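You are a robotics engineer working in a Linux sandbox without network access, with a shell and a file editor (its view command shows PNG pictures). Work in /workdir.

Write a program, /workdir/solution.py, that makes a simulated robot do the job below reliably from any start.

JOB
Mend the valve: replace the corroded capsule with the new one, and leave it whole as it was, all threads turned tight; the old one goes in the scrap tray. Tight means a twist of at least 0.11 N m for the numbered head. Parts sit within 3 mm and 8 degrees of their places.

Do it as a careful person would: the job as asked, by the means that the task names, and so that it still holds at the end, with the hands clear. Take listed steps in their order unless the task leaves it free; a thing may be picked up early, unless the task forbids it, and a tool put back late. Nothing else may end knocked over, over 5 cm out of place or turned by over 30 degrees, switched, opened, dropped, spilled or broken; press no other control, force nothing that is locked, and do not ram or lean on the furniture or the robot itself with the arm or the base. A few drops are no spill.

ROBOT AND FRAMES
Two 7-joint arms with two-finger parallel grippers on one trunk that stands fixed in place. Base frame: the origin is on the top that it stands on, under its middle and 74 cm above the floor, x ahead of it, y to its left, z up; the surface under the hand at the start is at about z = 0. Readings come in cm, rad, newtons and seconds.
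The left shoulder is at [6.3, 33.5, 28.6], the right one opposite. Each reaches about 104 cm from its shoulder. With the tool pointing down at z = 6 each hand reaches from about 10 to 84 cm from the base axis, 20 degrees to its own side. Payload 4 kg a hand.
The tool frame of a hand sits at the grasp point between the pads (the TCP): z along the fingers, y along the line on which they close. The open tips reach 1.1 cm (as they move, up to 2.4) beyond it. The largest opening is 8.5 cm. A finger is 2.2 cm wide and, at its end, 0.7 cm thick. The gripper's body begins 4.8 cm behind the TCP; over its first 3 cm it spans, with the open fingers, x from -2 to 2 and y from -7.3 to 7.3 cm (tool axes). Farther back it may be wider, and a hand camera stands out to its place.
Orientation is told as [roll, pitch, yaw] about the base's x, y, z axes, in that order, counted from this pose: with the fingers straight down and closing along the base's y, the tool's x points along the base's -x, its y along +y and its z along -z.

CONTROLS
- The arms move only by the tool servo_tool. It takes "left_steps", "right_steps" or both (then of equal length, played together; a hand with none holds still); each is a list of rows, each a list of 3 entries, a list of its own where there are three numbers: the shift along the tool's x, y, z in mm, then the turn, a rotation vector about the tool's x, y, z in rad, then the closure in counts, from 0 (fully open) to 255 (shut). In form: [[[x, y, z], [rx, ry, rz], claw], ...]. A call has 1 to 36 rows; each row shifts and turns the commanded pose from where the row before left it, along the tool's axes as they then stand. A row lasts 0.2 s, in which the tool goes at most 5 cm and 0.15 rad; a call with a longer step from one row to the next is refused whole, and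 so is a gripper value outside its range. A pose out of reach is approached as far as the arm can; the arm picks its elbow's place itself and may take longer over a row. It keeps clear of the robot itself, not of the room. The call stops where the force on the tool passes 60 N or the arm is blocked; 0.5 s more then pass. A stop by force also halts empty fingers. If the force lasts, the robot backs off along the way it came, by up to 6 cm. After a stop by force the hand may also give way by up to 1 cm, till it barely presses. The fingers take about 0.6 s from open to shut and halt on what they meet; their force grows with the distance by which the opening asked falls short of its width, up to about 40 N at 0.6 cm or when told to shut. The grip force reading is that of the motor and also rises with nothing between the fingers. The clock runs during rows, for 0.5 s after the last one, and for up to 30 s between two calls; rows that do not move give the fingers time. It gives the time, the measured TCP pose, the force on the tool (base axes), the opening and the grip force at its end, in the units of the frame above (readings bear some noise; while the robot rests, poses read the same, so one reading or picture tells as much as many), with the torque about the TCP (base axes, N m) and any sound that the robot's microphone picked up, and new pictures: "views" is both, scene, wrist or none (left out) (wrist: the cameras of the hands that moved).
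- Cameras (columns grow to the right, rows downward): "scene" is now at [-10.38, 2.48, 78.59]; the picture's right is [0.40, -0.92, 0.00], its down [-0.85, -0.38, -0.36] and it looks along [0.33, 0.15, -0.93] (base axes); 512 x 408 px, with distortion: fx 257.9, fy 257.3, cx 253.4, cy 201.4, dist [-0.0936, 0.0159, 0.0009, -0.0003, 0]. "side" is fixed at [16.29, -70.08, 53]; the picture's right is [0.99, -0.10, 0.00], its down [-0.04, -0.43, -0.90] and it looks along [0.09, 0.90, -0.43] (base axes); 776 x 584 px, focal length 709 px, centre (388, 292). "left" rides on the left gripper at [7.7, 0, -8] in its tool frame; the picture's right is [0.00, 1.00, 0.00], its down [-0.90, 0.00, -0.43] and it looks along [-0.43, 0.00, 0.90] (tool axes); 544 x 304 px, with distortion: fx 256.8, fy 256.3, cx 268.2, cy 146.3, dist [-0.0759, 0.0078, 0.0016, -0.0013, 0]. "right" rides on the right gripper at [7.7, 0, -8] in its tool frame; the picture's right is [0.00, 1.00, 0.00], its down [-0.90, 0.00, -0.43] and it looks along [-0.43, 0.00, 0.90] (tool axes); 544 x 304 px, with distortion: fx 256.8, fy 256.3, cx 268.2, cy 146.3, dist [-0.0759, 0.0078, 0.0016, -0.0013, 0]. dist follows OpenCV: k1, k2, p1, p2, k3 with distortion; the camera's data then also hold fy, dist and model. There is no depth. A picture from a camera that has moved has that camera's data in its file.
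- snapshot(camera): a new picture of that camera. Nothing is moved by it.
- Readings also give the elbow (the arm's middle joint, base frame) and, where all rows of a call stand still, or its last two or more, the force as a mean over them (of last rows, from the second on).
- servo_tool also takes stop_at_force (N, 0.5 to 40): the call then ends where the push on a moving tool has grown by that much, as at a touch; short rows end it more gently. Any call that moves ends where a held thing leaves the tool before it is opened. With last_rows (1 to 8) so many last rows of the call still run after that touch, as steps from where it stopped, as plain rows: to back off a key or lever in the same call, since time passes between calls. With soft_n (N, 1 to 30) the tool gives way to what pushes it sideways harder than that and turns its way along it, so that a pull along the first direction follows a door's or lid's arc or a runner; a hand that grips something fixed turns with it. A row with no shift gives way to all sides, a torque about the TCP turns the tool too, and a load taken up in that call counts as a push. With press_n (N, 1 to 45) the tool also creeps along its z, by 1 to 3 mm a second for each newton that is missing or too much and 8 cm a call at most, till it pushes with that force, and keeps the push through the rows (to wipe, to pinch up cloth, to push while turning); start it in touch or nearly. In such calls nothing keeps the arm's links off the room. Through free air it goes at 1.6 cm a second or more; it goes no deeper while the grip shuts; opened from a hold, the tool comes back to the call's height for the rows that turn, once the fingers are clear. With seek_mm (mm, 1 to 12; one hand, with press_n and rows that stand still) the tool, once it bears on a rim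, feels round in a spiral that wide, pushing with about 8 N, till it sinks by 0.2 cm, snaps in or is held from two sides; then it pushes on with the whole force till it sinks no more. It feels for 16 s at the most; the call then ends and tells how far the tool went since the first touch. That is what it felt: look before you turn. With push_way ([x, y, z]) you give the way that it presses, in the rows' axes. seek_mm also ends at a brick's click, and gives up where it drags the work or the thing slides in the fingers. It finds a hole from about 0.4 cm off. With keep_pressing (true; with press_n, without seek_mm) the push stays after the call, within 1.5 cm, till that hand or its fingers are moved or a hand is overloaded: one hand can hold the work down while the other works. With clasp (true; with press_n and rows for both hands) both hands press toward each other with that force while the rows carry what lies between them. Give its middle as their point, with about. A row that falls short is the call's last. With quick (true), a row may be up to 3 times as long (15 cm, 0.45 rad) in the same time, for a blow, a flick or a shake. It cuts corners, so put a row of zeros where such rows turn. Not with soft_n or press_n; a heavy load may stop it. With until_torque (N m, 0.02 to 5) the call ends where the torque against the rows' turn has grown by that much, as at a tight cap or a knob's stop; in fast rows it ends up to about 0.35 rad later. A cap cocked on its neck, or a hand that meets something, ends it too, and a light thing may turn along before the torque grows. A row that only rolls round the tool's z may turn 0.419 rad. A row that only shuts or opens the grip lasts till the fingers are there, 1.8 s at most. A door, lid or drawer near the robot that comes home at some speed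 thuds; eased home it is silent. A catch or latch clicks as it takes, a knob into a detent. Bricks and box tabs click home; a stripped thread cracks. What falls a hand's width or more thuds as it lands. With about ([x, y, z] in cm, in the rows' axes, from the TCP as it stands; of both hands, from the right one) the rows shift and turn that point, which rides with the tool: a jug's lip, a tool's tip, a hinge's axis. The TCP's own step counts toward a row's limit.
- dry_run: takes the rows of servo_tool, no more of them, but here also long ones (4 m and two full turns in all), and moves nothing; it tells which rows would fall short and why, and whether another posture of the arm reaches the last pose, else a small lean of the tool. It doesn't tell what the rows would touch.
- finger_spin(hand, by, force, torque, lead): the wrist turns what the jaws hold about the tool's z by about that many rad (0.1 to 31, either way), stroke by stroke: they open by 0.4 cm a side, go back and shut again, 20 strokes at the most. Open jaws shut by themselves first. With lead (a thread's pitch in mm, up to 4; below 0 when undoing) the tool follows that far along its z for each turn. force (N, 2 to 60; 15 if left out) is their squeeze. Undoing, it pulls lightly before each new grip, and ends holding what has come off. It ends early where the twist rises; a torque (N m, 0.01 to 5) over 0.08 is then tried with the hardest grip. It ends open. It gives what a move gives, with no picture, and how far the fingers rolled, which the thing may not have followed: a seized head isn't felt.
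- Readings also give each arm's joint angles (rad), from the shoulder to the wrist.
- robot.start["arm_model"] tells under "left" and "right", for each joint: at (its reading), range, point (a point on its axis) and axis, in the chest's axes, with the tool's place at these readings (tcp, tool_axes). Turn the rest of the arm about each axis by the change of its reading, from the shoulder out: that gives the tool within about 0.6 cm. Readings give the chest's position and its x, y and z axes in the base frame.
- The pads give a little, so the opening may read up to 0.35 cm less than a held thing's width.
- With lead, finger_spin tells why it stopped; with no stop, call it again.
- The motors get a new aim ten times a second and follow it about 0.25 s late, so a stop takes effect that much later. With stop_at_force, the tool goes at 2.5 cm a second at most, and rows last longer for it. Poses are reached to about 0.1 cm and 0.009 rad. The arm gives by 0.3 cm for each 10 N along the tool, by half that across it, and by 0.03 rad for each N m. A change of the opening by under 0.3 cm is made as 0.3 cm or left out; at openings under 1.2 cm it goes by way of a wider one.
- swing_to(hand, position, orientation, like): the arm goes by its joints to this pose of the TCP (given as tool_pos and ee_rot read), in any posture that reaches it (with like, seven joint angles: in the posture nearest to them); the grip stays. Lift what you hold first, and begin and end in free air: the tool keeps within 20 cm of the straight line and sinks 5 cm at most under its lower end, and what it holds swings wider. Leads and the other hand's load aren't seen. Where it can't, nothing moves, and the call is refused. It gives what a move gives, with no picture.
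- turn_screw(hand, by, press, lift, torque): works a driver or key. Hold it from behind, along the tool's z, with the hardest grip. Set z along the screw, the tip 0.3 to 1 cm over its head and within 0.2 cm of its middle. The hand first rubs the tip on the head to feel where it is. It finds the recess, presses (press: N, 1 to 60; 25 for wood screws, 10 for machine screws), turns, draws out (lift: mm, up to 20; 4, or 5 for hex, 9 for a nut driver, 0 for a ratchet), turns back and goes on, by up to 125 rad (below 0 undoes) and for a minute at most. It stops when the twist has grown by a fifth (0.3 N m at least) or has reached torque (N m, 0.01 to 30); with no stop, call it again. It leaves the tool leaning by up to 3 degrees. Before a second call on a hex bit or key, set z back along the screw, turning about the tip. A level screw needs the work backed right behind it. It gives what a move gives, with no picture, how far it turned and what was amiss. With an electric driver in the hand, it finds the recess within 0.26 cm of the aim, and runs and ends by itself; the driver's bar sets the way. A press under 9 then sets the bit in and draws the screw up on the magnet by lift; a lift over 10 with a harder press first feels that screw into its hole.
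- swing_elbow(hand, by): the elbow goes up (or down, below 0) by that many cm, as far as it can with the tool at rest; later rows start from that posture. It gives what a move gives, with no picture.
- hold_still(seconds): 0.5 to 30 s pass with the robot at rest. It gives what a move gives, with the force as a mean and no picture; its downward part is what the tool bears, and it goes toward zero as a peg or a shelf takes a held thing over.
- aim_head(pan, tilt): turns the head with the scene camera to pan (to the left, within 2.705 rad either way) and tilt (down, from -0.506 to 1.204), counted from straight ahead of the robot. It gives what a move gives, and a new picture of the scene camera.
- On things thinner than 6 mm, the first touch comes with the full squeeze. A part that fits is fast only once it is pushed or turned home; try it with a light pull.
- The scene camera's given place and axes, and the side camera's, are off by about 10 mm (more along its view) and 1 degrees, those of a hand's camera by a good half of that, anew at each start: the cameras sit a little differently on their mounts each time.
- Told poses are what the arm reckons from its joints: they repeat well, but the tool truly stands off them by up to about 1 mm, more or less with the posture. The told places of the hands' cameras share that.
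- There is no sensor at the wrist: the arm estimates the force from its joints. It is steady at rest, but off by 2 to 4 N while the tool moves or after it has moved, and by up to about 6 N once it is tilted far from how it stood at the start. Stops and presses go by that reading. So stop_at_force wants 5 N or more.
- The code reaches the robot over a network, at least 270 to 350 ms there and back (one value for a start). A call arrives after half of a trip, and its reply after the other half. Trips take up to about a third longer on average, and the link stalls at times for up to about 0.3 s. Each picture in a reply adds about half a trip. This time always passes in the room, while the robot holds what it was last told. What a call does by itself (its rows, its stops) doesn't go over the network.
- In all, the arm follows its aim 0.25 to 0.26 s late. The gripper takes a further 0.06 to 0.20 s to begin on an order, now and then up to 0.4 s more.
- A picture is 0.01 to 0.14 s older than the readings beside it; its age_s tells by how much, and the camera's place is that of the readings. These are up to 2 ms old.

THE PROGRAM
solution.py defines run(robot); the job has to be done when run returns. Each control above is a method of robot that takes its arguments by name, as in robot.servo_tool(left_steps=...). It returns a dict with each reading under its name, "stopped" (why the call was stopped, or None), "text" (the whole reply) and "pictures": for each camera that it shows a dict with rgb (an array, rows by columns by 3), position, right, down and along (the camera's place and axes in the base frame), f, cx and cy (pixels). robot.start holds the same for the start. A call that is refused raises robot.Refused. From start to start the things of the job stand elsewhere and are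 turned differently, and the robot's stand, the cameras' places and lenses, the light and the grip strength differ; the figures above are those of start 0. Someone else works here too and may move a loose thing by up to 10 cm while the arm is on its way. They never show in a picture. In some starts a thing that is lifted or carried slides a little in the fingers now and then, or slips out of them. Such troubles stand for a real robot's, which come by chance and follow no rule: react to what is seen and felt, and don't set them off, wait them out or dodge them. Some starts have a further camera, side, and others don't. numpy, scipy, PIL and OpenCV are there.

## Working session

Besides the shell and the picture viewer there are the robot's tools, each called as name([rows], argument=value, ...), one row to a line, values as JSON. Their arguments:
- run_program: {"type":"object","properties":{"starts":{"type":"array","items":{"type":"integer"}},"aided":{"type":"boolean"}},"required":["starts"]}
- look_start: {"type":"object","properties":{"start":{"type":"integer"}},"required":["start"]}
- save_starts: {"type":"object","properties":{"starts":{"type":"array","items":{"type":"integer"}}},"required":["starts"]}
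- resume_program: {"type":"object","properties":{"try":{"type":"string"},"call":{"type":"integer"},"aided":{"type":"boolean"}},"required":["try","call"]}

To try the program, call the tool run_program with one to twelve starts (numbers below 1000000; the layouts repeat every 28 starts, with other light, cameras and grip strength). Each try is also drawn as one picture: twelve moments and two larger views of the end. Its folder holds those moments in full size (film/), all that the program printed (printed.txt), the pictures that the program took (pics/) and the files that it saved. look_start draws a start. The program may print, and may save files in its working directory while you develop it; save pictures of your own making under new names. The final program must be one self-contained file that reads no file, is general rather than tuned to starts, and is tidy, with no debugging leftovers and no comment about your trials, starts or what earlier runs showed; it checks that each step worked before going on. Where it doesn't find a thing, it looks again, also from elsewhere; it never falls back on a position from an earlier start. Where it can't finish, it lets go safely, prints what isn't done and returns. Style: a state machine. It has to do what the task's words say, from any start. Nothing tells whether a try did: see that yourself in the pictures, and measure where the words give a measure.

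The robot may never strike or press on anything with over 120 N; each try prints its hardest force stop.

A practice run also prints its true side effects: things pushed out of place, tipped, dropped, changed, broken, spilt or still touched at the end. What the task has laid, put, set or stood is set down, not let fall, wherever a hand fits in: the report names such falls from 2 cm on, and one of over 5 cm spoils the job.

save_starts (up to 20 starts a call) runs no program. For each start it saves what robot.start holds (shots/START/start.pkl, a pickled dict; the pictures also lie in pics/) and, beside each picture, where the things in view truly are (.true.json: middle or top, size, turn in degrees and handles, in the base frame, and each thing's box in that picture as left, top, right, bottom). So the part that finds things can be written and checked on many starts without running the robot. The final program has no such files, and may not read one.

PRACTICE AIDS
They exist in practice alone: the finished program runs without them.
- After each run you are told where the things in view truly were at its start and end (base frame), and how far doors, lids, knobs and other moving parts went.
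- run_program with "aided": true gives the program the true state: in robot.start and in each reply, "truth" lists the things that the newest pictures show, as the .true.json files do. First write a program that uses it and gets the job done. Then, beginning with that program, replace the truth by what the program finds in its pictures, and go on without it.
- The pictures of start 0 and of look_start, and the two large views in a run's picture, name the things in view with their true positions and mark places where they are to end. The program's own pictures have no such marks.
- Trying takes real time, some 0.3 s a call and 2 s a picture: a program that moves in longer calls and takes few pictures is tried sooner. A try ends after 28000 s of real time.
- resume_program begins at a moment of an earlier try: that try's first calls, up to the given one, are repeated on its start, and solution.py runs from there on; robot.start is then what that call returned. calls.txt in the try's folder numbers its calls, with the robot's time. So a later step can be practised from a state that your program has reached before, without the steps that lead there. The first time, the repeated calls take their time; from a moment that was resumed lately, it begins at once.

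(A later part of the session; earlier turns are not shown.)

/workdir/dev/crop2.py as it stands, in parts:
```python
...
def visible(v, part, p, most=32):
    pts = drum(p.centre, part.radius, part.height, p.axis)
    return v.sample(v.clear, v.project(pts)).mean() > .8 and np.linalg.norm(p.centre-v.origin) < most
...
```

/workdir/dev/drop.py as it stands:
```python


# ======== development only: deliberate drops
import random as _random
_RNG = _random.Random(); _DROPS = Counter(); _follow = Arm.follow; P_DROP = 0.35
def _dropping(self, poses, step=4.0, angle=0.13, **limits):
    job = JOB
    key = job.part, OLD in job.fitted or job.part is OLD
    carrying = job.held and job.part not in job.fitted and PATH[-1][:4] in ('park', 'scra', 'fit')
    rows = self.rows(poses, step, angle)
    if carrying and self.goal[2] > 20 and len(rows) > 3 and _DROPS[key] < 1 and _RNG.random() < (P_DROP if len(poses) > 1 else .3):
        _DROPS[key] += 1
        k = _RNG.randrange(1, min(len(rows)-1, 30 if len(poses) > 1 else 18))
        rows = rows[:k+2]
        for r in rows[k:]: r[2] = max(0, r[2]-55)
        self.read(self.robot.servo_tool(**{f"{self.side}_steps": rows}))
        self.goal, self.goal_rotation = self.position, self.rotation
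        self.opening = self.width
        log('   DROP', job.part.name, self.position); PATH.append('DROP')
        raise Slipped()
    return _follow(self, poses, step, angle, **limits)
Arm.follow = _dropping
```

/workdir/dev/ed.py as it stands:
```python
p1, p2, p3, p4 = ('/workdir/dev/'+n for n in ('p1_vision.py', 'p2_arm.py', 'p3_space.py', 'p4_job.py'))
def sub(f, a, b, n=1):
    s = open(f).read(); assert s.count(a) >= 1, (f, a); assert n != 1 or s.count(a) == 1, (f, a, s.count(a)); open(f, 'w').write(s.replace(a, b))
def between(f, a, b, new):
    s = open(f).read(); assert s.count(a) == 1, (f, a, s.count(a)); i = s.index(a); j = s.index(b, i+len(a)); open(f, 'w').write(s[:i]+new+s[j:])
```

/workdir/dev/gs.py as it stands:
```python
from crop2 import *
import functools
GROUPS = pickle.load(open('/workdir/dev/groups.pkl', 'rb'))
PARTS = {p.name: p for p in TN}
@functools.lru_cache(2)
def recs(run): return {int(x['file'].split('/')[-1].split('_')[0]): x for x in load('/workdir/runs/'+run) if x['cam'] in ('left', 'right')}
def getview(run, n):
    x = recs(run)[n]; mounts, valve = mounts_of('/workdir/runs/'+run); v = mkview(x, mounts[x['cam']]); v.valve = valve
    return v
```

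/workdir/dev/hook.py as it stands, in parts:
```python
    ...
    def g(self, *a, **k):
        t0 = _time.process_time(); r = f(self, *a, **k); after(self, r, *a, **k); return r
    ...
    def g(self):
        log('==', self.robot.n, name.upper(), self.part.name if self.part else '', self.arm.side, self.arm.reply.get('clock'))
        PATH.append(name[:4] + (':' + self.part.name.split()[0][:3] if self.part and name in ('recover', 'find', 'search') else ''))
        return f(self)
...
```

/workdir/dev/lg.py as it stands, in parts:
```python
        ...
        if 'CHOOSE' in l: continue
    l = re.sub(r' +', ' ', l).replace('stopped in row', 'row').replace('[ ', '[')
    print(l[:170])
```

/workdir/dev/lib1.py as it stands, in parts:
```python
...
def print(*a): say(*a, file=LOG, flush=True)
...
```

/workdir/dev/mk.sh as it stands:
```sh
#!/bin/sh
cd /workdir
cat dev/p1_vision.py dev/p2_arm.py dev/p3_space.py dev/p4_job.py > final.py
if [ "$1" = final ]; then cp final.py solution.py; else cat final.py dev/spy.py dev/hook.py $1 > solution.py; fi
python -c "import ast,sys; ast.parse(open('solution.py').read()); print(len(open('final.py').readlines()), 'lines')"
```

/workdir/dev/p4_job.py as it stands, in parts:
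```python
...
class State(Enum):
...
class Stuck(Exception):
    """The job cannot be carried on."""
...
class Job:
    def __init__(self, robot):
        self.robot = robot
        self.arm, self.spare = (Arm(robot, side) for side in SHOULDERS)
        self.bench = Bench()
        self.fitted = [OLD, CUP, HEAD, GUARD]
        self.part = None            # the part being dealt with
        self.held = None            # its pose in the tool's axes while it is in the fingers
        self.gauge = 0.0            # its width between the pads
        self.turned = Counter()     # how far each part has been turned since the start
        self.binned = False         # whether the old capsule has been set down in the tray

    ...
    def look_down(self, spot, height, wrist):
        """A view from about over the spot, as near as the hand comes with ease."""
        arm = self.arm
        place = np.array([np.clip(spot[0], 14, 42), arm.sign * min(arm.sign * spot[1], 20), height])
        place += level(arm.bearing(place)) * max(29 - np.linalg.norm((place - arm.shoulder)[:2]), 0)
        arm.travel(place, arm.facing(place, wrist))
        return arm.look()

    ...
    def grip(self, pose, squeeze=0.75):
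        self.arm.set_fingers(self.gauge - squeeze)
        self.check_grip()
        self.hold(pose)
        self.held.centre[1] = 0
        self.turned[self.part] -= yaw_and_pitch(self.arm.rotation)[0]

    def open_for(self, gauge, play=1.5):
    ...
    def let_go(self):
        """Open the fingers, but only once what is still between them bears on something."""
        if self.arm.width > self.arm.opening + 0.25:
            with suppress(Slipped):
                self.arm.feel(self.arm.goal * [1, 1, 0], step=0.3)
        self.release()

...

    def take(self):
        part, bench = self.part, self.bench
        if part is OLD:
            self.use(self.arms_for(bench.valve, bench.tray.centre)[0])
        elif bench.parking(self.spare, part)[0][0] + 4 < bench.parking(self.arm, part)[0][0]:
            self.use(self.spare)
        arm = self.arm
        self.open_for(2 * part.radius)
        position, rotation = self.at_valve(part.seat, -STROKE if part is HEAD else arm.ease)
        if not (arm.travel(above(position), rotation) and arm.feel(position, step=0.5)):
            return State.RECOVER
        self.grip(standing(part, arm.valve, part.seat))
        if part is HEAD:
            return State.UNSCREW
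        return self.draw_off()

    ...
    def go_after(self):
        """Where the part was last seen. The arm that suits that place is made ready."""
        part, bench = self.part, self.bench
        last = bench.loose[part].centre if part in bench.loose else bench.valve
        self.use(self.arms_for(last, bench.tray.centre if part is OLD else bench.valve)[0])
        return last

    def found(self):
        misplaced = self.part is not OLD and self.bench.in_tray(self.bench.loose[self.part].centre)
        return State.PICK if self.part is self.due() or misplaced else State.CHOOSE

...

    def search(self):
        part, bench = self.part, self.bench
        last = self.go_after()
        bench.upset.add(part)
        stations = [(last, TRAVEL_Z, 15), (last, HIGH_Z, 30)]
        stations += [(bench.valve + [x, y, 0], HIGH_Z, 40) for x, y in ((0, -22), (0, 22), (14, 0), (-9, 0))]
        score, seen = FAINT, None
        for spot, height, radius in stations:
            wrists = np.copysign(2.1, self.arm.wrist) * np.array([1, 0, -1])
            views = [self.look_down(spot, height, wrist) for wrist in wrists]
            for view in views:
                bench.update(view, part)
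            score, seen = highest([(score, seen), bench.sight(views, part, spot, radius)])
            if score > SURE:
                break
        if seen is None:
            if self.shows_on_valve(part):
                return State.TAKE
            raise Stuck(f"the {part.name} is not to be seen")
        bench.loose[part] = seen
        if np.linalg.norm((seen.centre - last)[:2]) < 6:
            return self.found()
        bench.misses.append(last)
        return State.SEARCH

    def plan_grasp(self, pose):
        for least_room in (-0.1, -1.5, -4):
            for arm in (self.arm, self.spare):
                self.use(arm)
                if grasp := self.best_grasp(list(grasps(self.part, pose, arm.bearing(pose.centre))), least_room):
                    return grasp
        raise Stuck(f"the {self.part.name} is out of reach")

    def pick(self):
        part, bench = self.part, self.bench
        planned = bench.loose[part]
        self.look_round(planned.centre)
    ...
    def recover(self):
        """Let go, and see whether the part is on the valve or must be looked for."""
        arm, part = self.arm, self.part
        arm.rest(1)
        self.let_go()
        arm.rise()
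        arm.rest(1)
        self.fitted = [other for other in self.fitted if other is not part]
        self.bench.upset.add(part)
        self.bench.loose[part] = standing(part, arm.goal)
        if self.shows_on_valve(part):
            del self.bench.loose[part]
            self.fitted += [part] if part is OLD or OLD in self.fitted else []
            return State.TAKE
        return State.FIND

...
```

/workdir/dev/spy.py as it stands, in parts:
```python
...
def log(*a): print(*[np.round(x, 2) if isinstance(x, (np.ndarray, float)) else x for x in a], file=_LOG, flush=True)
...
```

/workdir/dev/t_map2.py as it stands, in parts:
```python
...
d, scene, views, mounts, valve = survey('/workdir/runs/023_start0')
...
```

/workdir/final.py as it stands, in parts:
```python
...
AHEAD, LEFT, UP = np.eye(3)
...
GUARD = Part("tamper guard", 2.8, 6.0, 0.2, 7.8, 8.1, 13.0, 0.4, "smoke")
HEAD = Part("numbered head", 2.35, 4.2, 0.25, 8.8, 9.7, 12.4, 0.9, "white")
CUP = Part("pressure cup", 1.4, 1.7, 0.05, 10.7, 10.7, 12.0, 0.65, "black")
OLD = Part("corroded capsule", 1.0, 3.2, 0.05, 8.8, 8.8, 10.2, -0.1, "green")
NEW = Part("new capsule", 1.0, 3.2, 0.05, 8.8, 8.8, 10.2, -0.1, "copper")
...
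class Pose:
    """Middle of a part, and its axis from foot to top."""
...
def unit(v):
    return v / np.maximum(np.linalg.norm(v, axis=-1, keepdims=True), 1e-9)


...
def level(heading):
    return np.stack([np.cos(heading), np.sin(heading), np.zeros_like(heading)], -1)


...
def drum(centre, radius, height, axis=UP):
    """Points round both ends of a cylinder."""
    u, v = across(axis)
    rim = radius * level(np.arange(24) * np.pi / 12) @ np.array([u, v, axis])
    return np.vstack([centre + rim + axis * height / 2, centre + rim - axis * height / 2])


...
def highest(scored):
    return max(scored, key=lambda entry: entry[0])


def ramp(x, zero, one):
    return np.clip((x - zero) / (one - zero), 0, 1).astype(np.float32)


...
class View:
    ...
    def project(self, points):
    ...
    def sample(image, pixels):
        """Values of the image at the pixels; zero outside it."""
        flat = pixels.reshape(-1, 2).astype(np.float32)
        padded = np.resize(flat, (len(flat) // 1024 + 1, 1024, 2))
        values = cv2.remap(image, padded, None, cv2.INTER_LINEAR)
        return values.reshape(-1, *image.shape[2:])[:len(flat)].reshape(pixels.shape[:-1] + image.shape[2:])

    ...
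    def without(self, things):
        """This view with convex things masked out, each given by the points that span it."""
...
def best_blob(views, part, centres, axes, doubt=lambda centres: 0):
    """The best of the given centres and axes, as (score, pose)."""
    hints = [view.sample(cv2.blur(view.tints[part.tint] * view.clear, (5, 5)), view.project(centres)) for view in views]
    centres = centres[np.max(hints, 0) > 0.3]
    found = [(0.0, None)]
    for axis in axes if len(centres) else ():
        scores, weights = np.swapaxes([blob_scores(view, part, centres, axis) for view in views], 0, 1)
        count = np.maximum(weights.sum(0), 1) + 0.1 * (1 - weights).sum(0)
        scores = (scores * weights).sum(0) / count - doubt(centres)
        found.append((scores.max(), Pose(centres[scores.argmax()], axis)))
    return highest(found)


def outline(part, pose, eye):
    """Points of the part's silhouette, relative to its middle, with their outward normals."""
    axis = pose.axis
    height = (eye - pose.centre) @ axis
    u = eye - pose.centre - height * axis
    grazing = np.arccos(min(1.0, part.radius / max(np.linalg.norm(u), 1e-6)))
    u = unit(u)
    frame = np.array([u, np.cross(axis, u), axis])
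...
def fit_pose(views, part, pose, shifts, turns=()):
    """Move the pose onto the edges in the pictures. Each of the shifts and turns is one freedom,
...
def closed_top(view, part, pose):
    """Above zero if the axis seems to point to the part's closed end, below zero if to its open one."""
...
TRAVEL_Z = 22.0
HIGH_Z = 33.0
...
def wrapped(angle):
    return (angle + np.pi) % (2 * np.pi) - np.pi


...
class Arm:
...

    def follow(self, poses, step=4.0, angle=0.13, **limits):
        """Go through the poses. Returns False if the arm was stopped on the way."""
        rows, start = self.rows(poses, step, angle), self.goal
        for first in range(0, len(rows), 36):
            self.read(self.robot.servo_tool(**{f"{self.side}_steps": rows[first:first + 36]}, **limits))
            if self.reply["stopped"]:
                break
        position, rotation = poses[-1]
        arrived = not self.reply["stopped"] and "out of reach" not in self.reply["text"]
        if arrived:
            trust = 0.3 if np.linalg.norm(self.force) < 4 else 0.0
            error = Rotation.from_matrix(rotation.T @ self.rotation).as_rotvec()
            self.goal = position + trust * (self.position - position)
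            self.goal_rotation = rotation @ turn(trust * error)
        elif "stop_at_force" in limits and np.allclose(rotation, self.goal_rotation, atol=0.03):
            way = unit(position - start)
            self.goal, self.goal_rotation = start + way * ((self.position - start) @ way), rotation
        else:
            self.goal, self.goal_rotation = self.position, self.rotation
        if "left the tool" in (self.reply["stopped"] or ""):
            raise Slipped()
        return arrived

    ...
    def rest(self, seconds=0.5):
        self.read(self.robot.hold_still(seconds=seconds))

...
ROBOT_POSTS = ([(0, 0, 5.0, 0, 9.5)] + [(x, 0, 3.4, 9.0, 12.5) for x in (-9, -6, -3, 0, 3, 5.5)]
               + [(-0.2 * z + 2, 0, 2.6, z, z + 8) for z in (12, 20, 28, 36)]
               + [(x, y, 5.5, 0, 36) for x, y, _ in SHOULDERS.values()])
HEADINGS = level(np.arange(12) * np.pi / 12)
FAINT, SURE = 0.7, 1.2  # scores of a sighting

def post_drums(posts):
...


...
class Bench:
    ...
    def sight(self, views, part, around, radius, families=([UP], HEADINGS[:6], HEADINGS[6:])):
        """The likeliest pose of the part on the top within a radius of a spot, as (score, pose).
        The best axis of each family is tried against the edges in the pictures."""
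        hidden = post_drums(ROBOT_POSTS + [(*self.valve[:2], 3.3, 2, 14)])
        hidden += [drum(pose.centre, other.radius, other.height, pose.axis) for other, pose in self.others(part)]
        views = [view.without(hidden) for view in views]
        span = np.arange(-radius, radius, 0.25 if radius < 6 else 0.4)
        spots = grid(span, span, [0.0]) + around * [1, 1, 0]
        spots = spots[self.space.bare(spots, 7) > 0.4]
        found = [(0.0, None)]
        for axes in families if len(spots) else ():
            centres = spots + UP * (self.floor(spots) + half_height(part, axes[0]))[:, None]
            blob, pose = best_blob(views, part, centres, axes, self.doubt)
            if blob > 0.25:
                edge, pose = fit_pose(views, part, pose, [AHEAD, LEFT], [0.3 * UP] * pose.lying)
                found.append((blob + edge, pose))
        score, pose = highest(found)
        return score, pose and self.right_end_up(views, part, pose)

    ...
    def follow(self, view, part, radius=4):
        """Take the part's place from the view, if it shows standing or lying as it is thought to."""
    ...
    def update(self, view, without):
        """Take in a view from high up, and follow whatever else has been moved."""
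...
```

View /workdir/v/a.png

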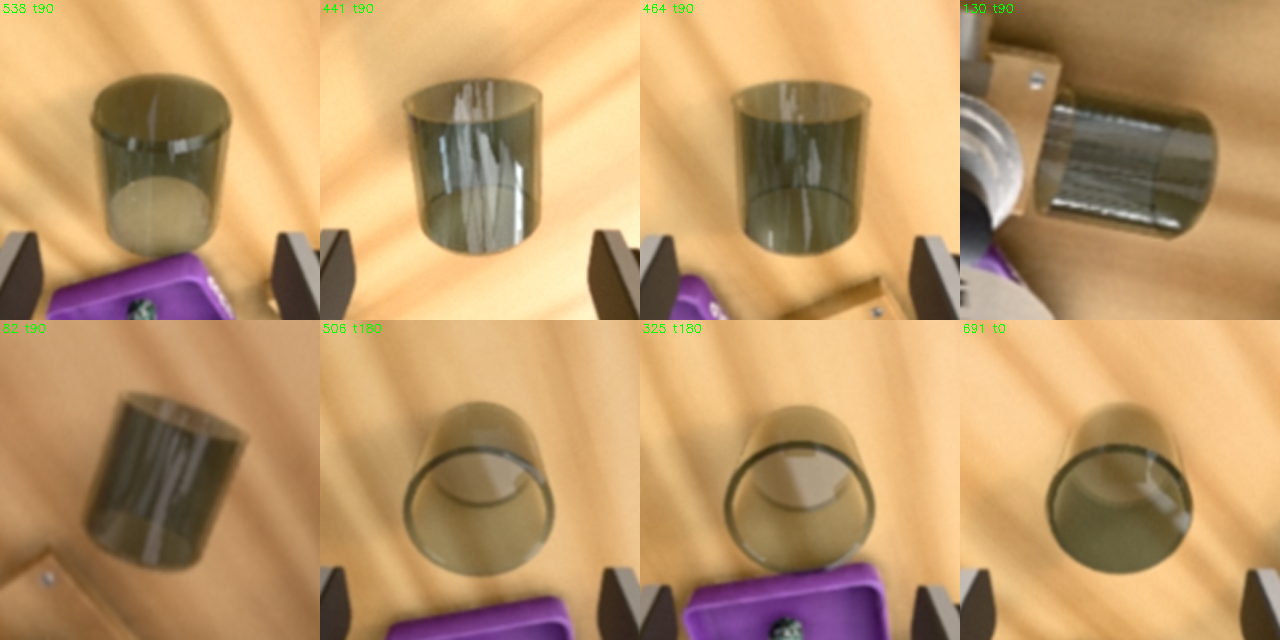

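```bash
cd /workdir/dev && cat > /tmp/e.py <<'EOF'
import sys; sys.path.insert(0, '/workdir/dev')
from ed import *
between(p1, '    if part is GUARD:\n        # More of', 'def find_guard', '''    if part is GUARD:
        # More light comes through the guard at its open end.
        inward = unit(sight - (sight @ near) * near) * 0.65 * part.radius
        patches = [drum(faces[1] + inward, 0.7, 0, near), drum(faces[0] - inward, 0.7, 0, near)]
        even = 1 + 0.22 * abs(near[2])
    else:
        # An open end shows a bore that is darker than its rim.
        patches = [drum(faces[0], share * part.radius, 0, near) for share in (0.4, 0.88)]
        even = 0.88 if part is HEAD else 0.62
    pixels = view.project(patches)
    first, second = np.percentile(view.sample(view.rgb, pixels)[..., 0], 30 if part is GUARD else 50, 1) + 4
    weight = ramp(sight @ near, 0.05, 0.35) * ramp(view.sample(view.clear, pixels).mean(), 0.7, 1.0)
    return side * weight * np.clip(np.log(first / second / even), -0.4, 0.4)


''')
EOF
python /tmp/e.py; cd ..; sh dev/mk.sh dev/drop.py; cd dev; cat > t_end.py <<'EOF'
from t_multi import *
for (run, name, c, az), vs in sorted(GROUPS.items(), key=lambda g: (g[0][1], g[0][3], g[0][0])):
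    part = PARTS[name]
    if part not in (GUARD, CUP, HEAD) or (az > .9 and run[:3] < '027') or len(vs) < 3: continue
    out = []; seen = []
    for n, centre, axis, p, yp in vs:
        key = np.r_[p, 3*yp[0]]
        if np.linalg.norm((p-centre)[:2]) > 9 or any(np.linalg.norm(key-k) < 2 for k in seen) or len(seen) > 6: continue
        v = getview(run, n); pose = Pose(centre, axis)
        v = v.without(post_drums(ROBOT_POSTS + [(*v.valve[:2], 3.3, 2, 14)]))
        if not visible(v, part, pose, 36): continue
        seen.append(key)
        pose = fit_pose([v], part, pose, [.2*AHEAD, .2*LEFT])[1]
        e = closed_top(v, part, pose); out.append(f'{e:.2f}' + 'n'*int(p[2] < 15))
    if len(out) > 1: print(run[:3], run[9:], name[:4], az, ' '.join(out))
EOF
python t_end.py
```

```text
1370 lines
023 0 numb -0.0 -0.00 -0.00n
026 21 numb -0.0 -0.00 -0.04n -0.02 0.02n
027 3 numb -0.0 0.02 -0.00 0.23 0.00n
027 3 numb -0.0 -0.00 -0.00n
027 3 numb -0.0 -0.00 -0.00n -0.03
027 3 numb -0.0 -0.00 -0.00n
027 3 numb -0.0 0.08 0.40n
027 3 numb -0.0 0.20 0.40n
027 3 numb -0.0 0.23 0.40n
028 6 numb -0.0 0.01 0.05 -0.02 0.03n
028 6 numb -0.0 0.04 0.00 0.01 0.22 0.14n
027 6 numb 1.0 0.13 0.13 0.13n
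027 6 numb 1.0 0.13 0.14n
028 2 numb 1.0 0.14 0.13 0.18 0.14 0.14 0.16 0.19
028 2 numb 1.0 0.17 0.14 0.17 0.18 0.11n
028 6 numb 1.0 0.13 0.13 0.13 0.13 0.13n
026 18 pres -1.0 0.40 0.40
027 1 pres -1.0 0.29 0.21 0.40 0.40n 0.40 0.40n
027 10 pres -1.0 0.40n 0.40 0.40 0.40
027 11 pres -1.0 0.40 0.40 0.40 0.40 0.40 -0.40 0.40
026 18 pres 0.0 0.06 0.10 0.40n
027 10 pres 0.0 -0.18 -0.12 -0.40n
027 3 pres 0.0 0.16 0.01 0.11 0.40n 0.15
028 2 pres 0.0 0.20 0.08 0.00 0.24 0.40n
027 2 pres 0.1 0.08 0.10 0.39n
027 2 pres 0.1 0.12 0.40n
027 1 pres 1.0 0.35 0.40 0.40n 0.40n
027 6 pres 1.0 0.29 0.31
028 1 pres 1.0 0.20 0.33 0.37
028 2 pres 1.0 0.23 0.40 0.25
027 6 tamp -1.0 0.21 -0.17n
028 1 tamp -1.0 0.20 0.26 0.23 -0.16 0.05 0.23 0.40
028 6 tamp -1.0 0.37 0.40 0.35 0.19n
027 8 tamp -0.3 0.40 0.40 0.00 0.13n
027 1 tamp 0.0 -0.11 -0.00
027 6 tamp 0.0 0.02 0.16n
027 6 tamp 0.0 -0.12 -0.25n
027 6 tamp 0.0 -0.13 -0.20n
028 2 tamp 0.0 -0.00 -0.00 -0.08 -0.00 -0.00 0.02 -0.07
028 6 tamp 0.0 -0.01 0.06 -0.00 -0.20n
027 11 tamp 1.0 0.12 0.07
027 2 tamp 1.0 0.10 0.14
028 2 tamp 1.0 0.35 0.07 0.25 0.40n
028 6 tamp 1.0 0.18 -0.19 -0.03 -0.20 0.17n
```

```bash
cd /workdir/dev && cat > t_end3.py <<'EOF'
from t_multi import *
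res = {1: [], -1: []}
for (run, name, c, az), vs in GROUPS.items():
    part = PARTS[name]
    if part is not GUARD or abs(az) < .9: continue
    seen = []
    for n, centre, axis, p, yp in vs:
        key = np.r_[p, 3*yp[0]]
        if np.linalg.norm((p-centre)[:2]) > 6 or p[2] > 25 or abs(yp[1]) > .3 or any(np.linalg.norm(key-k) < 2 for k in seen) or len(seen) > 8: continue
        v = getview(run, n); pose = Pose(centre, UP)
        v = v.without(post_drums(ROBOT_POSTS + [(*v.valve[:2], 3.3, 2, 14)]))
        if not visible(v, part, pose, 36): continue
        seen.append(key)
        pose = fit_pose([v], part, pose, [.2*AHEAD, .2*LEFT])[1]
        faces = pose.centre + np.outer([1, -1], UP)*3; s = unit(v.origin-faces[0]); inward = unit(s*[1, 1, 0])*.65*2.8
        P = [v.sample(v.rgb, v.project(q)) for q in (drum(faces[1]+inward, .7, 0), drum(faces[0]-inward, .7, 0), drum(faces[1], 4.8, 0))]
        res[int(az)].append([np.log(np.percentile(P[a]@[1, 0, -k], 40).clip(5)/np.percentile(P[1]@[1, 0, -k], 40).clip(5)) for a in (0, 2) for k in (0, .5, .75, 1)])
for k, r in res.items(): print(k, len(r)); print(np.percentile(r, [0, 10, 50, 90, 100], axis=0))
EOF
python t_end3.py
```

```text
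1 35
[[-0.4  -0.05  0.04 -0.02  0.36  0.61  0.69  0.62]
 [-0.    0.13  0.21  0.37  0.48  0.67  0.76  0.77]
 [ 0.39  0.49  0.6   0.7   0.82  0.85  0.89  0.91]
 [ 0.65  0.67  0.72  1.2   1.05  1.    0.97  1.42]
 [ 1.01  0.86  0.84  1.48  1.37  1.15  1.08  1.67]]
-1 9
[[-0.26 -0.23 -0.2  -0.18  0.18  0.11  0.11  0.15]
 [-0.19 -0.12 -0.1  -0.16  0.21  0.22  0.22  0.21]
 [-0.   -0.02  0.    0.08  0.31  0.29  0.29  0.27]
 [ 0.2   0.13  0.12  0.15  0.5   0.47  0.43  0.38]
 [ 0.32  0.33  0.28  0.25  0.54  0.48  0.45  0.39]]
```

```bash
cd /workdir/dev && cat > /tmp/e.py <<'EOF'
import sys; sys.path.insert(0, '/workdir/dev')
from ed import *
between(p1, '    faces = pose.centre + np.outer', 'def find_guard', '''    face = pose.centre + near * part.height / 2
    sight = unit(view.origin - face)
    if part is GUARD:
        # Less of the wood's colour comes through its closed end than through one wall.
        crescent = face - unit(sight - (sight @ near) * near) * 0.65 * part.radius
        pixels = view.project([drum(pose.centre * [1, 1, 0], 5.2, 0), drum(crescent, 0.7, 0, near)])
        mix, even = [1, 0, -0.75], 1.8
    else:
        # An open end shows a bore that is darker than its rim.
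        pixels = view.project([drum(face, share * part.radius, 0, near) for share in (0.4, 0.88)])
        mix, even = [0, 1, 0], 0.88 if part is HEAD else 0.62
    first, second = np.maximum(np.median(view.sample(view.rgb, pixels) @ mix, 1), 0) + 4
    weight = ramp(sight @ near, 0.05, 0.35) * ramp(view.sample(view.clear, pixels[1]).mean(), 0.7, 1.0)
    return side * weight * np.clip(np.log(first / second / even), -0.3, 0.3)


''')
EOF
python /tmp/e.py; cd ..; sh dev/mk.sh dev/drop.py; cd dev; python t_end.py | grep -E "tamp|numb -0"
```

```text
1369 lines
023 0 numb -0.0 0.00 0.00n
026 21 numb -0.0 0.00 0.03n -0.03 0.02n
027 3 numb -0.0 0.01 -0.00 0.17 0.00n
027 3 numb -0.0 -0.00 -0.00n
027 3 numb -0.0 -0.00 -0.00n -0.04
027 3 numb -0.0 -0.00 -0.00n
027 3 numb -0.0 0.04 0.30n
027 3 numb -0.0 0.19 0.30n
027 3 numb -0.0 0.18 0.30n
028 6 numb -0.0 0.01 0.04 -0.04 0.03n
028 6 numb -0.0 0.06 0.00 0.02 0.19 0.19n
027 6 tamp -1.0 0.23 0.10n
028 1 tamp -1.0 0.24 0.30 0.14 0.09 0.00 0.23 0.30
028 6 tamp -1.0 0.16 0.28 0.28 0.19n
027 8 tamp -0.3 -0.30 -0.17 0.00 -0.30n
027 1 tamp 0.0 -0.09 -0.00
027 6 tamp 0.0 0.02 -0.02n
027 6 tamp 0.0 -0.11 -0.10n
027 6 tamp 0.0 -0.13 -0.10n
028 2 tamp 0.0 -0.00 0.01 -0.06 0.00 -0.00 0.11 -0.13
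028 6 tamp 0.0 -0.08 0.07 0.00 -0.09n
027 11 tamp 1.0 0.30 0.30
027 2 tamp 1.0 0.25 0.05
028 2 tamp 1.0 0.11 0.30 0.30 0.30n
028 6 tamp 1.0 0.08 0.06 0.28 0.28 0.26n
```

```bash
cd /workdir/dev && cat > /tmp/e.py <<'EOF'
import sys; sys.path.insert(0, '/workdir/dev')
from ed import *
between(p3, '        score, pose = highest(found)\n', '    def follow(', '''        return highest(found)

    def right_end_up(self, views, part, pose):
        """The pose with its axis pointing to the part's top. The capsules are alike at both ends."""
        thought = self.loose[part].axis if part in self.loose else UP
        evidence = 0.1 * pose.axis @ thought
        evidence += pose.axis[2] if part in (OLD, NEW) else sum(closed_top(view, part, pose) for view in views)
        return Pose(pose.centre, np.copysign(1, evidence) * pose.axis)

''')
sub(p3, 'FAINT, SURE = 0.7, 1.2  #', 'FAINT, SURE = 0.95, 1.2  #')
between(p4, '    def search(self):', '    def plan_grasp', '''    def search(self):
        part, bench = self.part, self.bench
        last = self.go_after()
        bench.upset.add(part)
        stations = [(last, TRAVEL_Z, 15), (last, HIGH_Z, 30)]
        stations += [(bench.valve + [x, y, 0], HIGH_Z, 40) for x, y in ((0, -22), (0, 22), (14, 0), (-9, 0))]
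        score, seen, witnesses = FAINT, None, []
        for spot, height, radius in stations:
            views = [self.look_down(spot, height, wrist) for wrist in np.copysign(2.1, self.arm.wrist) * SIGNS]
            for view in views:
                bench.update(view, part)
            score, seen, witnesses = highest([(score, seen, witnesses), (*bench.sight(views, part, spot, radius), views)])
            if score > SURE:
                break
            if self.fallen is part and height > TRAVEL_Z:
                return State.TAKE   # it may sit askew on the valve, where only the fingers can tell
        if seen is None:
            raise Stuck(f"the {part.name} is not to be seen")
        if score < SURE:
            bench.misses.append(seen.centre)
        if np.linalg.norm((seen.centre - last)[:2]) > 6 and score > SURE:
            bench.misses.append(last)
            bench.loose[part] = bench.right_end_up([], part, seen)
            return State.SEARCH
        if seen.lying and part not in (OLD, NEW):
            witnesses.append(self.look_at_end(seen))
        bench.loose[part] = bench.right_end_up(witnesses, part, seen)
        return self.found()

    def look_at_end(self, pose):
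        """A view of that end of a lying part which points away from the shoulder."""
        bearing = self.arm.bearing(pose.centre)
        end = np.copysign(1, pose.axis @ level(bearing)) * pose.axis
        return self.look_down(pose.centre + 7 * end, TRAVEL_Z, wrapped(np.arctan2(end[1], end[0]) - bearing))

''')
sub(p4, 'np.copysign(2.1, self.arm.wrist) * SIGNS', 'np.copysign(2.1, self.arm.wrist) * np.r_[1, 0, -1]')
sub(p4, '''        self.binned = False ''', '''        self.fallen = None          # a part that has slipped, and has not been seen or felt for since
        self.binned = False ''')
sub(p4, '''    def take(self):
        part, bench = self.part, self.bench
''', '''    def take(self):
        part, bench = self.part, self.bench
        self.fallen = None
''')
sub(p4, '''    def found(self):
''', '''    def found(self):
        self.fallen = None
''')
sub(p4, '''        arm.rest(1)
        self.let_go()
''', '''        self.fallen = part if self.held else None
        arm.rest(1)
        self.let_go()
''')
EOF
python /tmp/e.py; cd ..; sh dev/mk.sh dev/drop.py; sed -n '/def recover/,/def inspect/p' dev/p4_job.py
```

```text
1379 lines
    def recover(self):
        """Let go, and see whether the part is on the valve or must be looked for."""
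        arm, part = self.arm, self.part
        self.fallen = part if self.held else None
        arm.rest(1)
        self.let_go()
        arm.rise()
        arm.rest(1)
        self.fitted = [other for other in self.fitted if other is not part]
        self.bench.upset.add(part)
        self.bench.loose[part] = standing(part, arm.goal)
        if self.shows_on_valve(part):
            del self.bench.loose[part]
            self.fitted += [part] if part is OLD or OLD in self.fitted else []
            return State.TAKE
        return State.FIND

    def inspect(self):
```

```bash
cd /workdir/dev && cat > /tmp/e.py <<'EOF'
import sys; sys.path.insert(0, '/workdir/dev')
from ed import *
sub(p4, '        self.fallen = part if self.held else None\n', '')
sub(p4, '''self.fallen = None          # a part that has slipped, and has not been seen or felt for since''', '''self.last_held = None       # the part gripped last, until it has been seen loose or felt for on the valve''')
sub(p4, 'self.fallen', 'self.last_held', 3)
sub(p4, '''        self.held.centre[1] = 0
''', '''        self.held.centre[1] = 0
        self.last_held = self.part
''')
EOF
python /tmp/e.py; cd ..; sh dev/mk.sh dev/drop.py; grep -n last_held dev/p4_job.py
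```

```text
1379 lines
120:        self.last_held = None       # the part gripped last, until it has been seen loose or felt for on the valve
222:        self.last_held = self.part
410:        self.last_held = None
452:        self.last_held = None
481:            if self.last_held is part and height > TRAVEL_Z:
```

run_program(starts=[8,9,10,11,12,13], aided=true)

```text
start 8: the program ran to its end; ended at 1926 s after 741 calls; force stops 0; side effects: none; picture: runs/029_start8/film.png
truly, at the start (base frame, cm): capsule middle [22.1, 8.7, 1.6], turned 53.0 degrees; numbered head middle [23.0, -1.0, 10.9], turned -90.0 degrees; tamper guard middle [23.0, -1.0, 10.8], turned -90.0 degrees; scrap top [16.7, -14.0, 0.4], turned -81.0 degrees; leaflet middle [57.0, -8.4, 13.3], turned -84.0 degrees; folded teal t-shirt middle [60.8, -50.0, 3.1], turned 1.0 degrees; folded blue t-shirt middle [60.5, -50.9, 1.0], turned -1.0 degrees; white lead plug middle [24.8, 15.6, 0.7], turned -180.0 degrees; yellow lead plug middle [20.0, 19.7, 0.7], turned 180.0 degrees; white lead middle [24.6, 27.0, 0.3]; black lead plug middle [29.6, 31.4, 0.7], turned 180.0 degrees
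truly, at the end (base frame, cm): capsule middle [23.0, -0.9, 10.4], turned -125.0 degrees; numbered head middle [23.0, -1.0, 10.9], turned -93.0 degrees; tamper guard middle [23.0, -1.0, 10.8], turned -55.0 degrees; corroded capsule middle [16.1, -14.2, 1.4], turned 169.0 degrees; scrap top [16.7, -14.1, 0.4], turned -80.0 degrees; grey lead plug middle [24.8, 47.3, 0.7], turned 180.0 degrees
The valve is mended, and the corroded capsule is in the scrap tray.
surv take park DROP reco:tam find:tam sear:tam sear:tam take unsc park DROP reco:num find:num sear:num sear:num take park DROP reco:pre find:pre sear:pre sear:pre take scra DROP reco:cor find:cor sear:cor sear:cor pick scra find:new pick fit find:pre sear:pre pick park find:pre sear:pre pick sear:pre pick park DROP reco:pre find:pre sear:pre sear:pre pick park find:pre sear:pre pick park find:pre sear:pre pick fit find:num sear:num pick park find:num sear:num pick park find:num sear:num pick fit scre find:tam sear:tam pick park find:tam sear:tam pick park DROP reco:tam find:tam sear:tam sear:tam pick park find:tam sear:tam pick park find:tam sear:tam pick fit snap insp

start 9: the program ran to its end; ended at 1286 s after 524 calls; force stops 0; side effects: none; picture: runs/029_start9/film.png
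truly, at the start (base frame, cm): capsule middle [32.9, 18.0, 1.6], turned -135.0 degrees; numbered head middle [18.4, 5.7, 10.9], turned 135.0 degrees; tamper guard middle [18.4, 5.7, 10.8], turned 135.0 degrees; scrap top [14.2, -5.5, 0.4], turned 73.0 degrees; yellow lead plug middle [35.2, -6.9, 0.7], turned 45.0 degrees; white lead plug middle [28.8, -7.3, 0.7], turned 45.0 degrees; white lead middle [37.0, -15.3, 0.3]; black lead plug middle [36.6, -21.9, 0.7], turned 45.0 degrees; white lead plug middle [45.1, -23.6, 0.7], turned -135.0 degrees; scrap tray middle [14.2, -5.5, 1.1], turned 73.0 degrees; grey lead plug middle [51.3, -29.8, 0.7], turned 45.0 degrees
truly, at the end (base frame, cm): capsule middle [18.4, 5.6, 10.4], turned 155.0 degrees; numbered head middle [18.4, 5.7, 10.9], turned -127.0 degrees; tamper guard middle [18.4, 5.7, 10.8], turned 133.0 degrees; corroded capsule middle [14.1, -5.5, 2.0], turned 39.0 degrees; scrap top [14.2, -5.5, 0.4], turned 73.0 degrees
The valve is mended, and the corroded capsule is in the scrap tray.
surv take park take unsc park park DROP reco:num find:num sear:num sear:num take park DROP reco:pre find:pre sear:pre sear:pre take reco:cor take scra find:new pick fit find:pre sear:pre pick park reco:pre find:pre sear:pre sear:pre pick park find:pre sear:pre pick fit find:num sear:num pick park DROP reco:num find:num sear:num pick park park park park park find:num sear:num pick park find:num sear:num pick fit scre find:tam pick sear:tam pick fit snap insp

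start 10: the program ran to its end; ended at 933 s after 362 calls; force stops 0; side effects: none; picture: runs/029_start10/film.png
truly, at the start (base frame, cm): capsule middle [29.0, 6.9, 1.6], turned 43.0 degrees; numbered head middle [23.0, -1.0, 10.9], turned -90.0 degrees; tamper guard middle [23.0, -1.0, 10.8], turned -90.0 degrees; scrap top [21.1, -16.6, 0.4], turned -82.0 degrees; white lead plug middle [24.8, 15.6, 0.7], turned -180.0 degrees; black lead plug middle [29.6, 31.4, 0.7], turned 180.0 degrees; white lead middle [24.6, 27.0, 0.3]; leaflet middle [50.1, -11.0, 13.3], turned -107.0 degrees; yellow lead plug middle [20.0, 19.7, 0.7], turned 180.0 degrees; white lead plug middle [24.8, 38.5, 0.7], turned 0.0 degrees; scrap tray middle [21.1, -16.6, 1.1], turned -82.0 degrees
truly, at the end (base frame, cm): capsule middle [23.0, -1.0, 10.4], turned 25.0 degrees; numbered head middle [23.0, -1.0, 10.9], turned -93.0 degrees; tamper guard middle [23.0, -1.0, 10.8], turned -94.0 degrees; corroded capsule middle [20.9, -16.7, 2.0], turned -85.0 degrees; scrap top [21.1, -16.6, 0.4], turned -82.0 degrees; grey lead plug middle [24.8, 47.3, 0.7], turned 180.0 degrees
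The valve is mended, and the corroded capsule is in the scrap tray.
surv take park take unsc park take park DROP reco:pre find:pre sear:pre take scra find:new pick fit find:pre sear:pre pick fit DROP reco:pre find:pre sear:pre sear:pre pick fit find:num pick fit scre find:tam pick sear:tam sear:tam pick fit snap insp

start 11: the program ran to its end; ended at 1470 s after 580 calls; force stops 0; side effects: none; picture: runs/029_start11/film.png
truly, at the start (base frame, cm): capsule middle [14.2, -7.4, 1.6], turned -80.0 degrees; numbered head middle [23.0, 4.0, 10.9], turned -90.0 degrees; tamper guard middle [23.0, 4.0, 10.8], turned -90.0 degrees; scrap top [26.8, -9.3, 0.4], turned -70.0 degrees; leaflet middle [53.0, -3.9, 13.3], turned -98.0 degrees; white lead plug middle [24.8, 20.6, 0.7], turned -180.0 degrees; scrap tray middle [26.8, -9.3, 1.1], turned -70.0 degrees; black lead plug middle [29.6, 36.4, 0.7], turned -180.0 degrees; yellow lead plug middle [20.0, 24.7, 0.7], turned -180.0 degrees; white lead middle [24.6, 32.0, 0.3]
truly, at the end (base frame, cm): capsule middle [23.0, 4.0, 10.4], turned -96.0 degrees; numbered head middle [23.0, 4.0, 10.9], turned -102.0 degrees; tamper guard middle [23.0, 4.0, 10.8], turned -105.0 degrees; corroded capsule middle [26.9, -9.1, 2.0], turned -71.0 degrees; scrap top [26.8, -9.3, 0.4], turned -70.0 degrees; grey lead plug middle [24.8, 52.3, 0.7], turned -180.0 degrees; white lead plug middle [24.8, 43.6, 0.7], turned 0.0 degrees
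The valve is mended, and the corroded capsule is in the scrap tray.
surv take park take unsc park DROP reco:num find:num sear:num take reco:num find:num sear:num sear:num take park take scra find:new pick fit find:pre pick fit DROP reco:pre find:pre sear:pre pick park find:pre sear:pre pick park find:pre sear:pre pick fit find:num sear:num pick park DROP reco:num find:num sear:num sear:num pick park find:num sear:num pick park find:num sear:num pick fit scre find:tam pick fit DROP reco:tam take park find:tam sear:tam pick fit snap insp

start 12: the program ran to its end; ended at 1027 s after 657 calls; force stops 0; side effects: none; picture: runs/029_start12/film.png
truly, at the start (base frame, cm): capsule middle [16.3, 17.4, 1.6], turned 17.0 degrees; numbered head middle [23.0, 9.0, 10.9], turned -90.0 degrees; tamper guard middle [23.0, 9.0, 10.8], turned -90.0 degrees; scrap top [27.3, -6.5, 0.4], turned -104.0 degrees; leaflet middle [56.5, 1.4, 13.3], turned -80.0 degrees; scrap tray middle [27.3, -6.5, 1.1], turned -104.0 degrees; white lead plug middle [24.8, 25.6, 0.7], turned -180.0 degrees; black lead plug middle [29.6, 41.4, 0.7], turned 180.0 degrees; white lead middle [24.6, 37.0, 0.3]; yellow lead plug middle [20.0, 29.7, 0.7], turned 180.0 degrees
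truly, at the end (base frame, cm): capsule middle [23.0, 8.9, 10.4], turned -67.0 degrees; pressure cup middle [10.3, -28.4, 0.9], turned -75.0 degrees; numbered head middle [37.7, -18.0, 2.3], turned 163.0 degrees; tamper guard middle [8.3, 15.3, 3.0], turned -26.0 degrees; corroded capsule middle [27.0, -6.1, 2.0], turned -97.0 degrees; scrap top [26.8, -6.2, 0.4], turned -103.0 degrees; grey lead plug middle [24.8, 57.3, 0.7], turned 180.0 degrees; white lead plug middle [24.8, 48.5, 0.7], turned 0.0 degrees; black lead plug middle [29.6, 41.4, 0.7], turned 180.0 degrees
Stopped: the pressure cup is out of reach. Not done: fit the pressure cup; fit the numbered head; fit the tamper guard.
surv take park take unsc park DROP reco:num find:num sear:num sear:num pick park take park DROP reco:pre find:pre sear:pre take reco:pre find:pre sear:pre sear:pre take scra find:new pick sear:new sear:new pick fit DROP reco:new find:new sear:new sear:new pick park find:new sear:new pick park find:new sear:new pick fit find:pre sear:pre pick

start 13: the program ran to its end; ended at 1131 s after 467 calls; force stops 0; side effects: none; picture: runs/029_start13/film.png
truly, at the start (base frame, cm): capsule middle [18.0, 6.0, 1.6], turned 136.0 degrees; numbered head middle [23.0, -1.0, 10.9], turned -90.0 degrees; tamper guard middle [23.0, -1.0, 10.8], turned -90.0 degrees; scrap top [33.2, -11.8, 0.4], turned -123.0 degrees; scrap tray middle [33.2, -11.8, 1.1], turned -123.0 degrees; leaflet middle [58.3, -1.2, 13.3], turned -98.0 degrees; white lead plug middle [24.8, 15.6, 0.7], turned -180.0 degrees; yellow lead plug middle [20.0, 19.7, 0.7], turned 180.0 degrees; white lead middle [24.6, 27.0, 0.3]
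truly, at the end (base frame, cm): capsule middle [23.0, -1.0, 10.4], turned 167.0 degrees; numbered head middle [23.0, -1.0, 10.9], turned -15.0 degrees; tamper guard middle [23.0, -1.0, 10.8], turned -90.0 degrees; corroded capsule middle [33.9, -13.1, 2.0], turned -156.0 degrees; scrap top [33.3, -12.0, 0.4], turned -125.0 degrees; grey lead plug middle [24.8, 47.3, 0.7], turned 180.0 degrees
The valve is mended, and the corroded capsule is in the scrap tray.
surv take park take unsc park take park DROP reco:pre find:pre sear:pre take scra find:new pick reco:new find:new sear:new sear:new pick fit find:pre sear:pre pick fit find:num pick fit DROP reco:num find:num sear:num sear:num pick park find:num sear:num pick park find:num sear:num pick fit scre find:tam pick fit snap insp
```

```bash
cd /workdir && cat > dev/ev.py <<'EOF'
# ev.py run pattern [before] [after] : condensed log round each match
import sys, re
L = [re.sub(r' +', ' ', l.rstrip()).replace('stopped in row', 'row').replace('[ ', '[') for l in open(f'/workdir/runs/{sys.argv[1]}/log.txt')]
L = [l for i, l in enumerate(L) if 'CHOOSE' not in l and not (l.startswith(' T') and i+1 < len(L) and L[i+1].startswith(' T') and L[i+1].split()[2] == l.split()[2])]
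b, a = int(sys.argv[3]), int(sys.argv[4]); last = -1
for i, l in enumerate(L):
    if re.search(sys.argv[2], l) and i > last:
        print('\n'.join(x[:165] for x in L[max(i-b, last+1):i+a+1])); print('--'); last = i+a
EOF
grep -E "^== .*(RECOVER|PARK)" runs/029_start9/log.txt | cut -c4-30 | tr '\n' ';'; echo; python dev/ev.py 029_start9 'RECOVER corr' 5 3; tail -12 runs/029_start12/log.txt | cut -c1-150; python dev/ev.py 029_start11 'DROP numb' 0 14 | head -18
```

```text
47 PARK tamper guard right ;95 PARK numbered head right;102 PARK numbered head righ;104 RECOVER numbered head r;131 PARK pressure cup right;133 RECOVER pressure cup ri;158 RECOVER corroded capsul;220 PARK pressure cup right;224 RECOVER pressure cup ri;258 PARK pressure cup right;313 PARK numbered head righ;315 RECOVER numbered head r;341 PARK numbered head righ;345 PARK numbered head righ;349 PARK numbered head righ;355 PARK numbered head righ;359 PARK numbered head righ;389 PARK numbered head left;
 sight pressure 3 15 1.58 [29.05 4.58 0.85 0. 0. 1. ] err [2.05 -5.92 -0.75] tilt 40
== 147 SEARCH pressure cup right 386.5
 sight pressure 3 15 1.85 [28.93 4.59 0.85 0. 0. 1. ] err [1.93 -5.91 -0.75] tilt 40
== 153 TAKE corroded capsule right 400.8
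 # 158 r 417.8 [18.44, 5.59, 15.02] [-0.005, -0.002, -1.075] F [-0.7, -2.1, 0.4] Mz -0.1 w 0.72 row 10 (right hand): the held thing left the tool
== 158 RECOVER corroded capsule right 417.8
 release [18.39 5.65 10.98] twist 0.0 wrist 0.8
 on_valve corroded capsule True
== 164 TAKE corroded capsule right 425.3
--
   # 371 l 923.4 [13.98, -20.0, 31.64] [0.002, 0.0, 1.403] F [-0.4, 0.8, 0.3] Mz -0.15 w 3.56  ['left hand out of reach, approached as far as the arm 
   # 373 l 924.9 [13.98, -20.0, 31.64] [0.002, 0.0, 1.403] F [-0.4, 0.8, 0.3] Mz -0.16 w 3.56  ['left hand out of reach, approached as far as the arm 
   # 374 l 925.9 [13.98, -20.0, 31.63] [0.002, -0.002, 1.403] F [-0.4, 0.8, 0.3] Mz -0.15 w 3.56  ['left hand out of reach, approached as far as the a
   plan -0.1 None call 403
   # 404 l 936.5 [13.99, -20.0, 31.63] [0.002, 0.0, 1.403] F [-0.4, 0.8, 0.3] Mz -0.16 w 3.56  ['left hand out of reach, approached as far as the arm 
   plan -0.1 None call 417
   plan -1.5 None call 473
   plan -1.5 None call 534
   plan -4 None call 594
   # 595 l 1001.4 [14.02, -19.99, 32.45] [0.004, 0.0, 1.403] F [0.6, 1.1, 1.0] Mz -0.09 w 3.56  ['left hand out of reach, approached as far as the arm
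   plan -4 None call 656
END None 19.29
 DROP numbered head [21.02 13.11 21.97]
== 97 RECOVER numbered head right 290.6
 release [21.1 13.03 18.76] twist -0.07 wrist 1.4
 on_valve numbered head False
 on_valve numbered head False
== 105 FIND numbered head right 304.1
== 105 SEARCH numbered head right 304.1
 sight numbered 3 15 0.54 [23.65 21.02 2.35 -1. 0.07 0. ] err [-9.15 -25.08 -1.65] tilt 57
 sight numbered 3 30 0.63 [37.75 41.44 2.35 0.98 -0.18 0. ] err [4.95 -4.66 -1.65] tilt 57
== 117 TAKE numbered head right 334.2
== 121 RECOVER numbered head right 345.9
 on_valve numbered head False
 on_valve numbered head False
== 129 FIND numbered head right 362.9
== 129 SEARCH numbered head right 362.9
--
 DROP numbered head [18.9 -16.88 19.35]
== 355 RECOVER numbered head left 917.0
```

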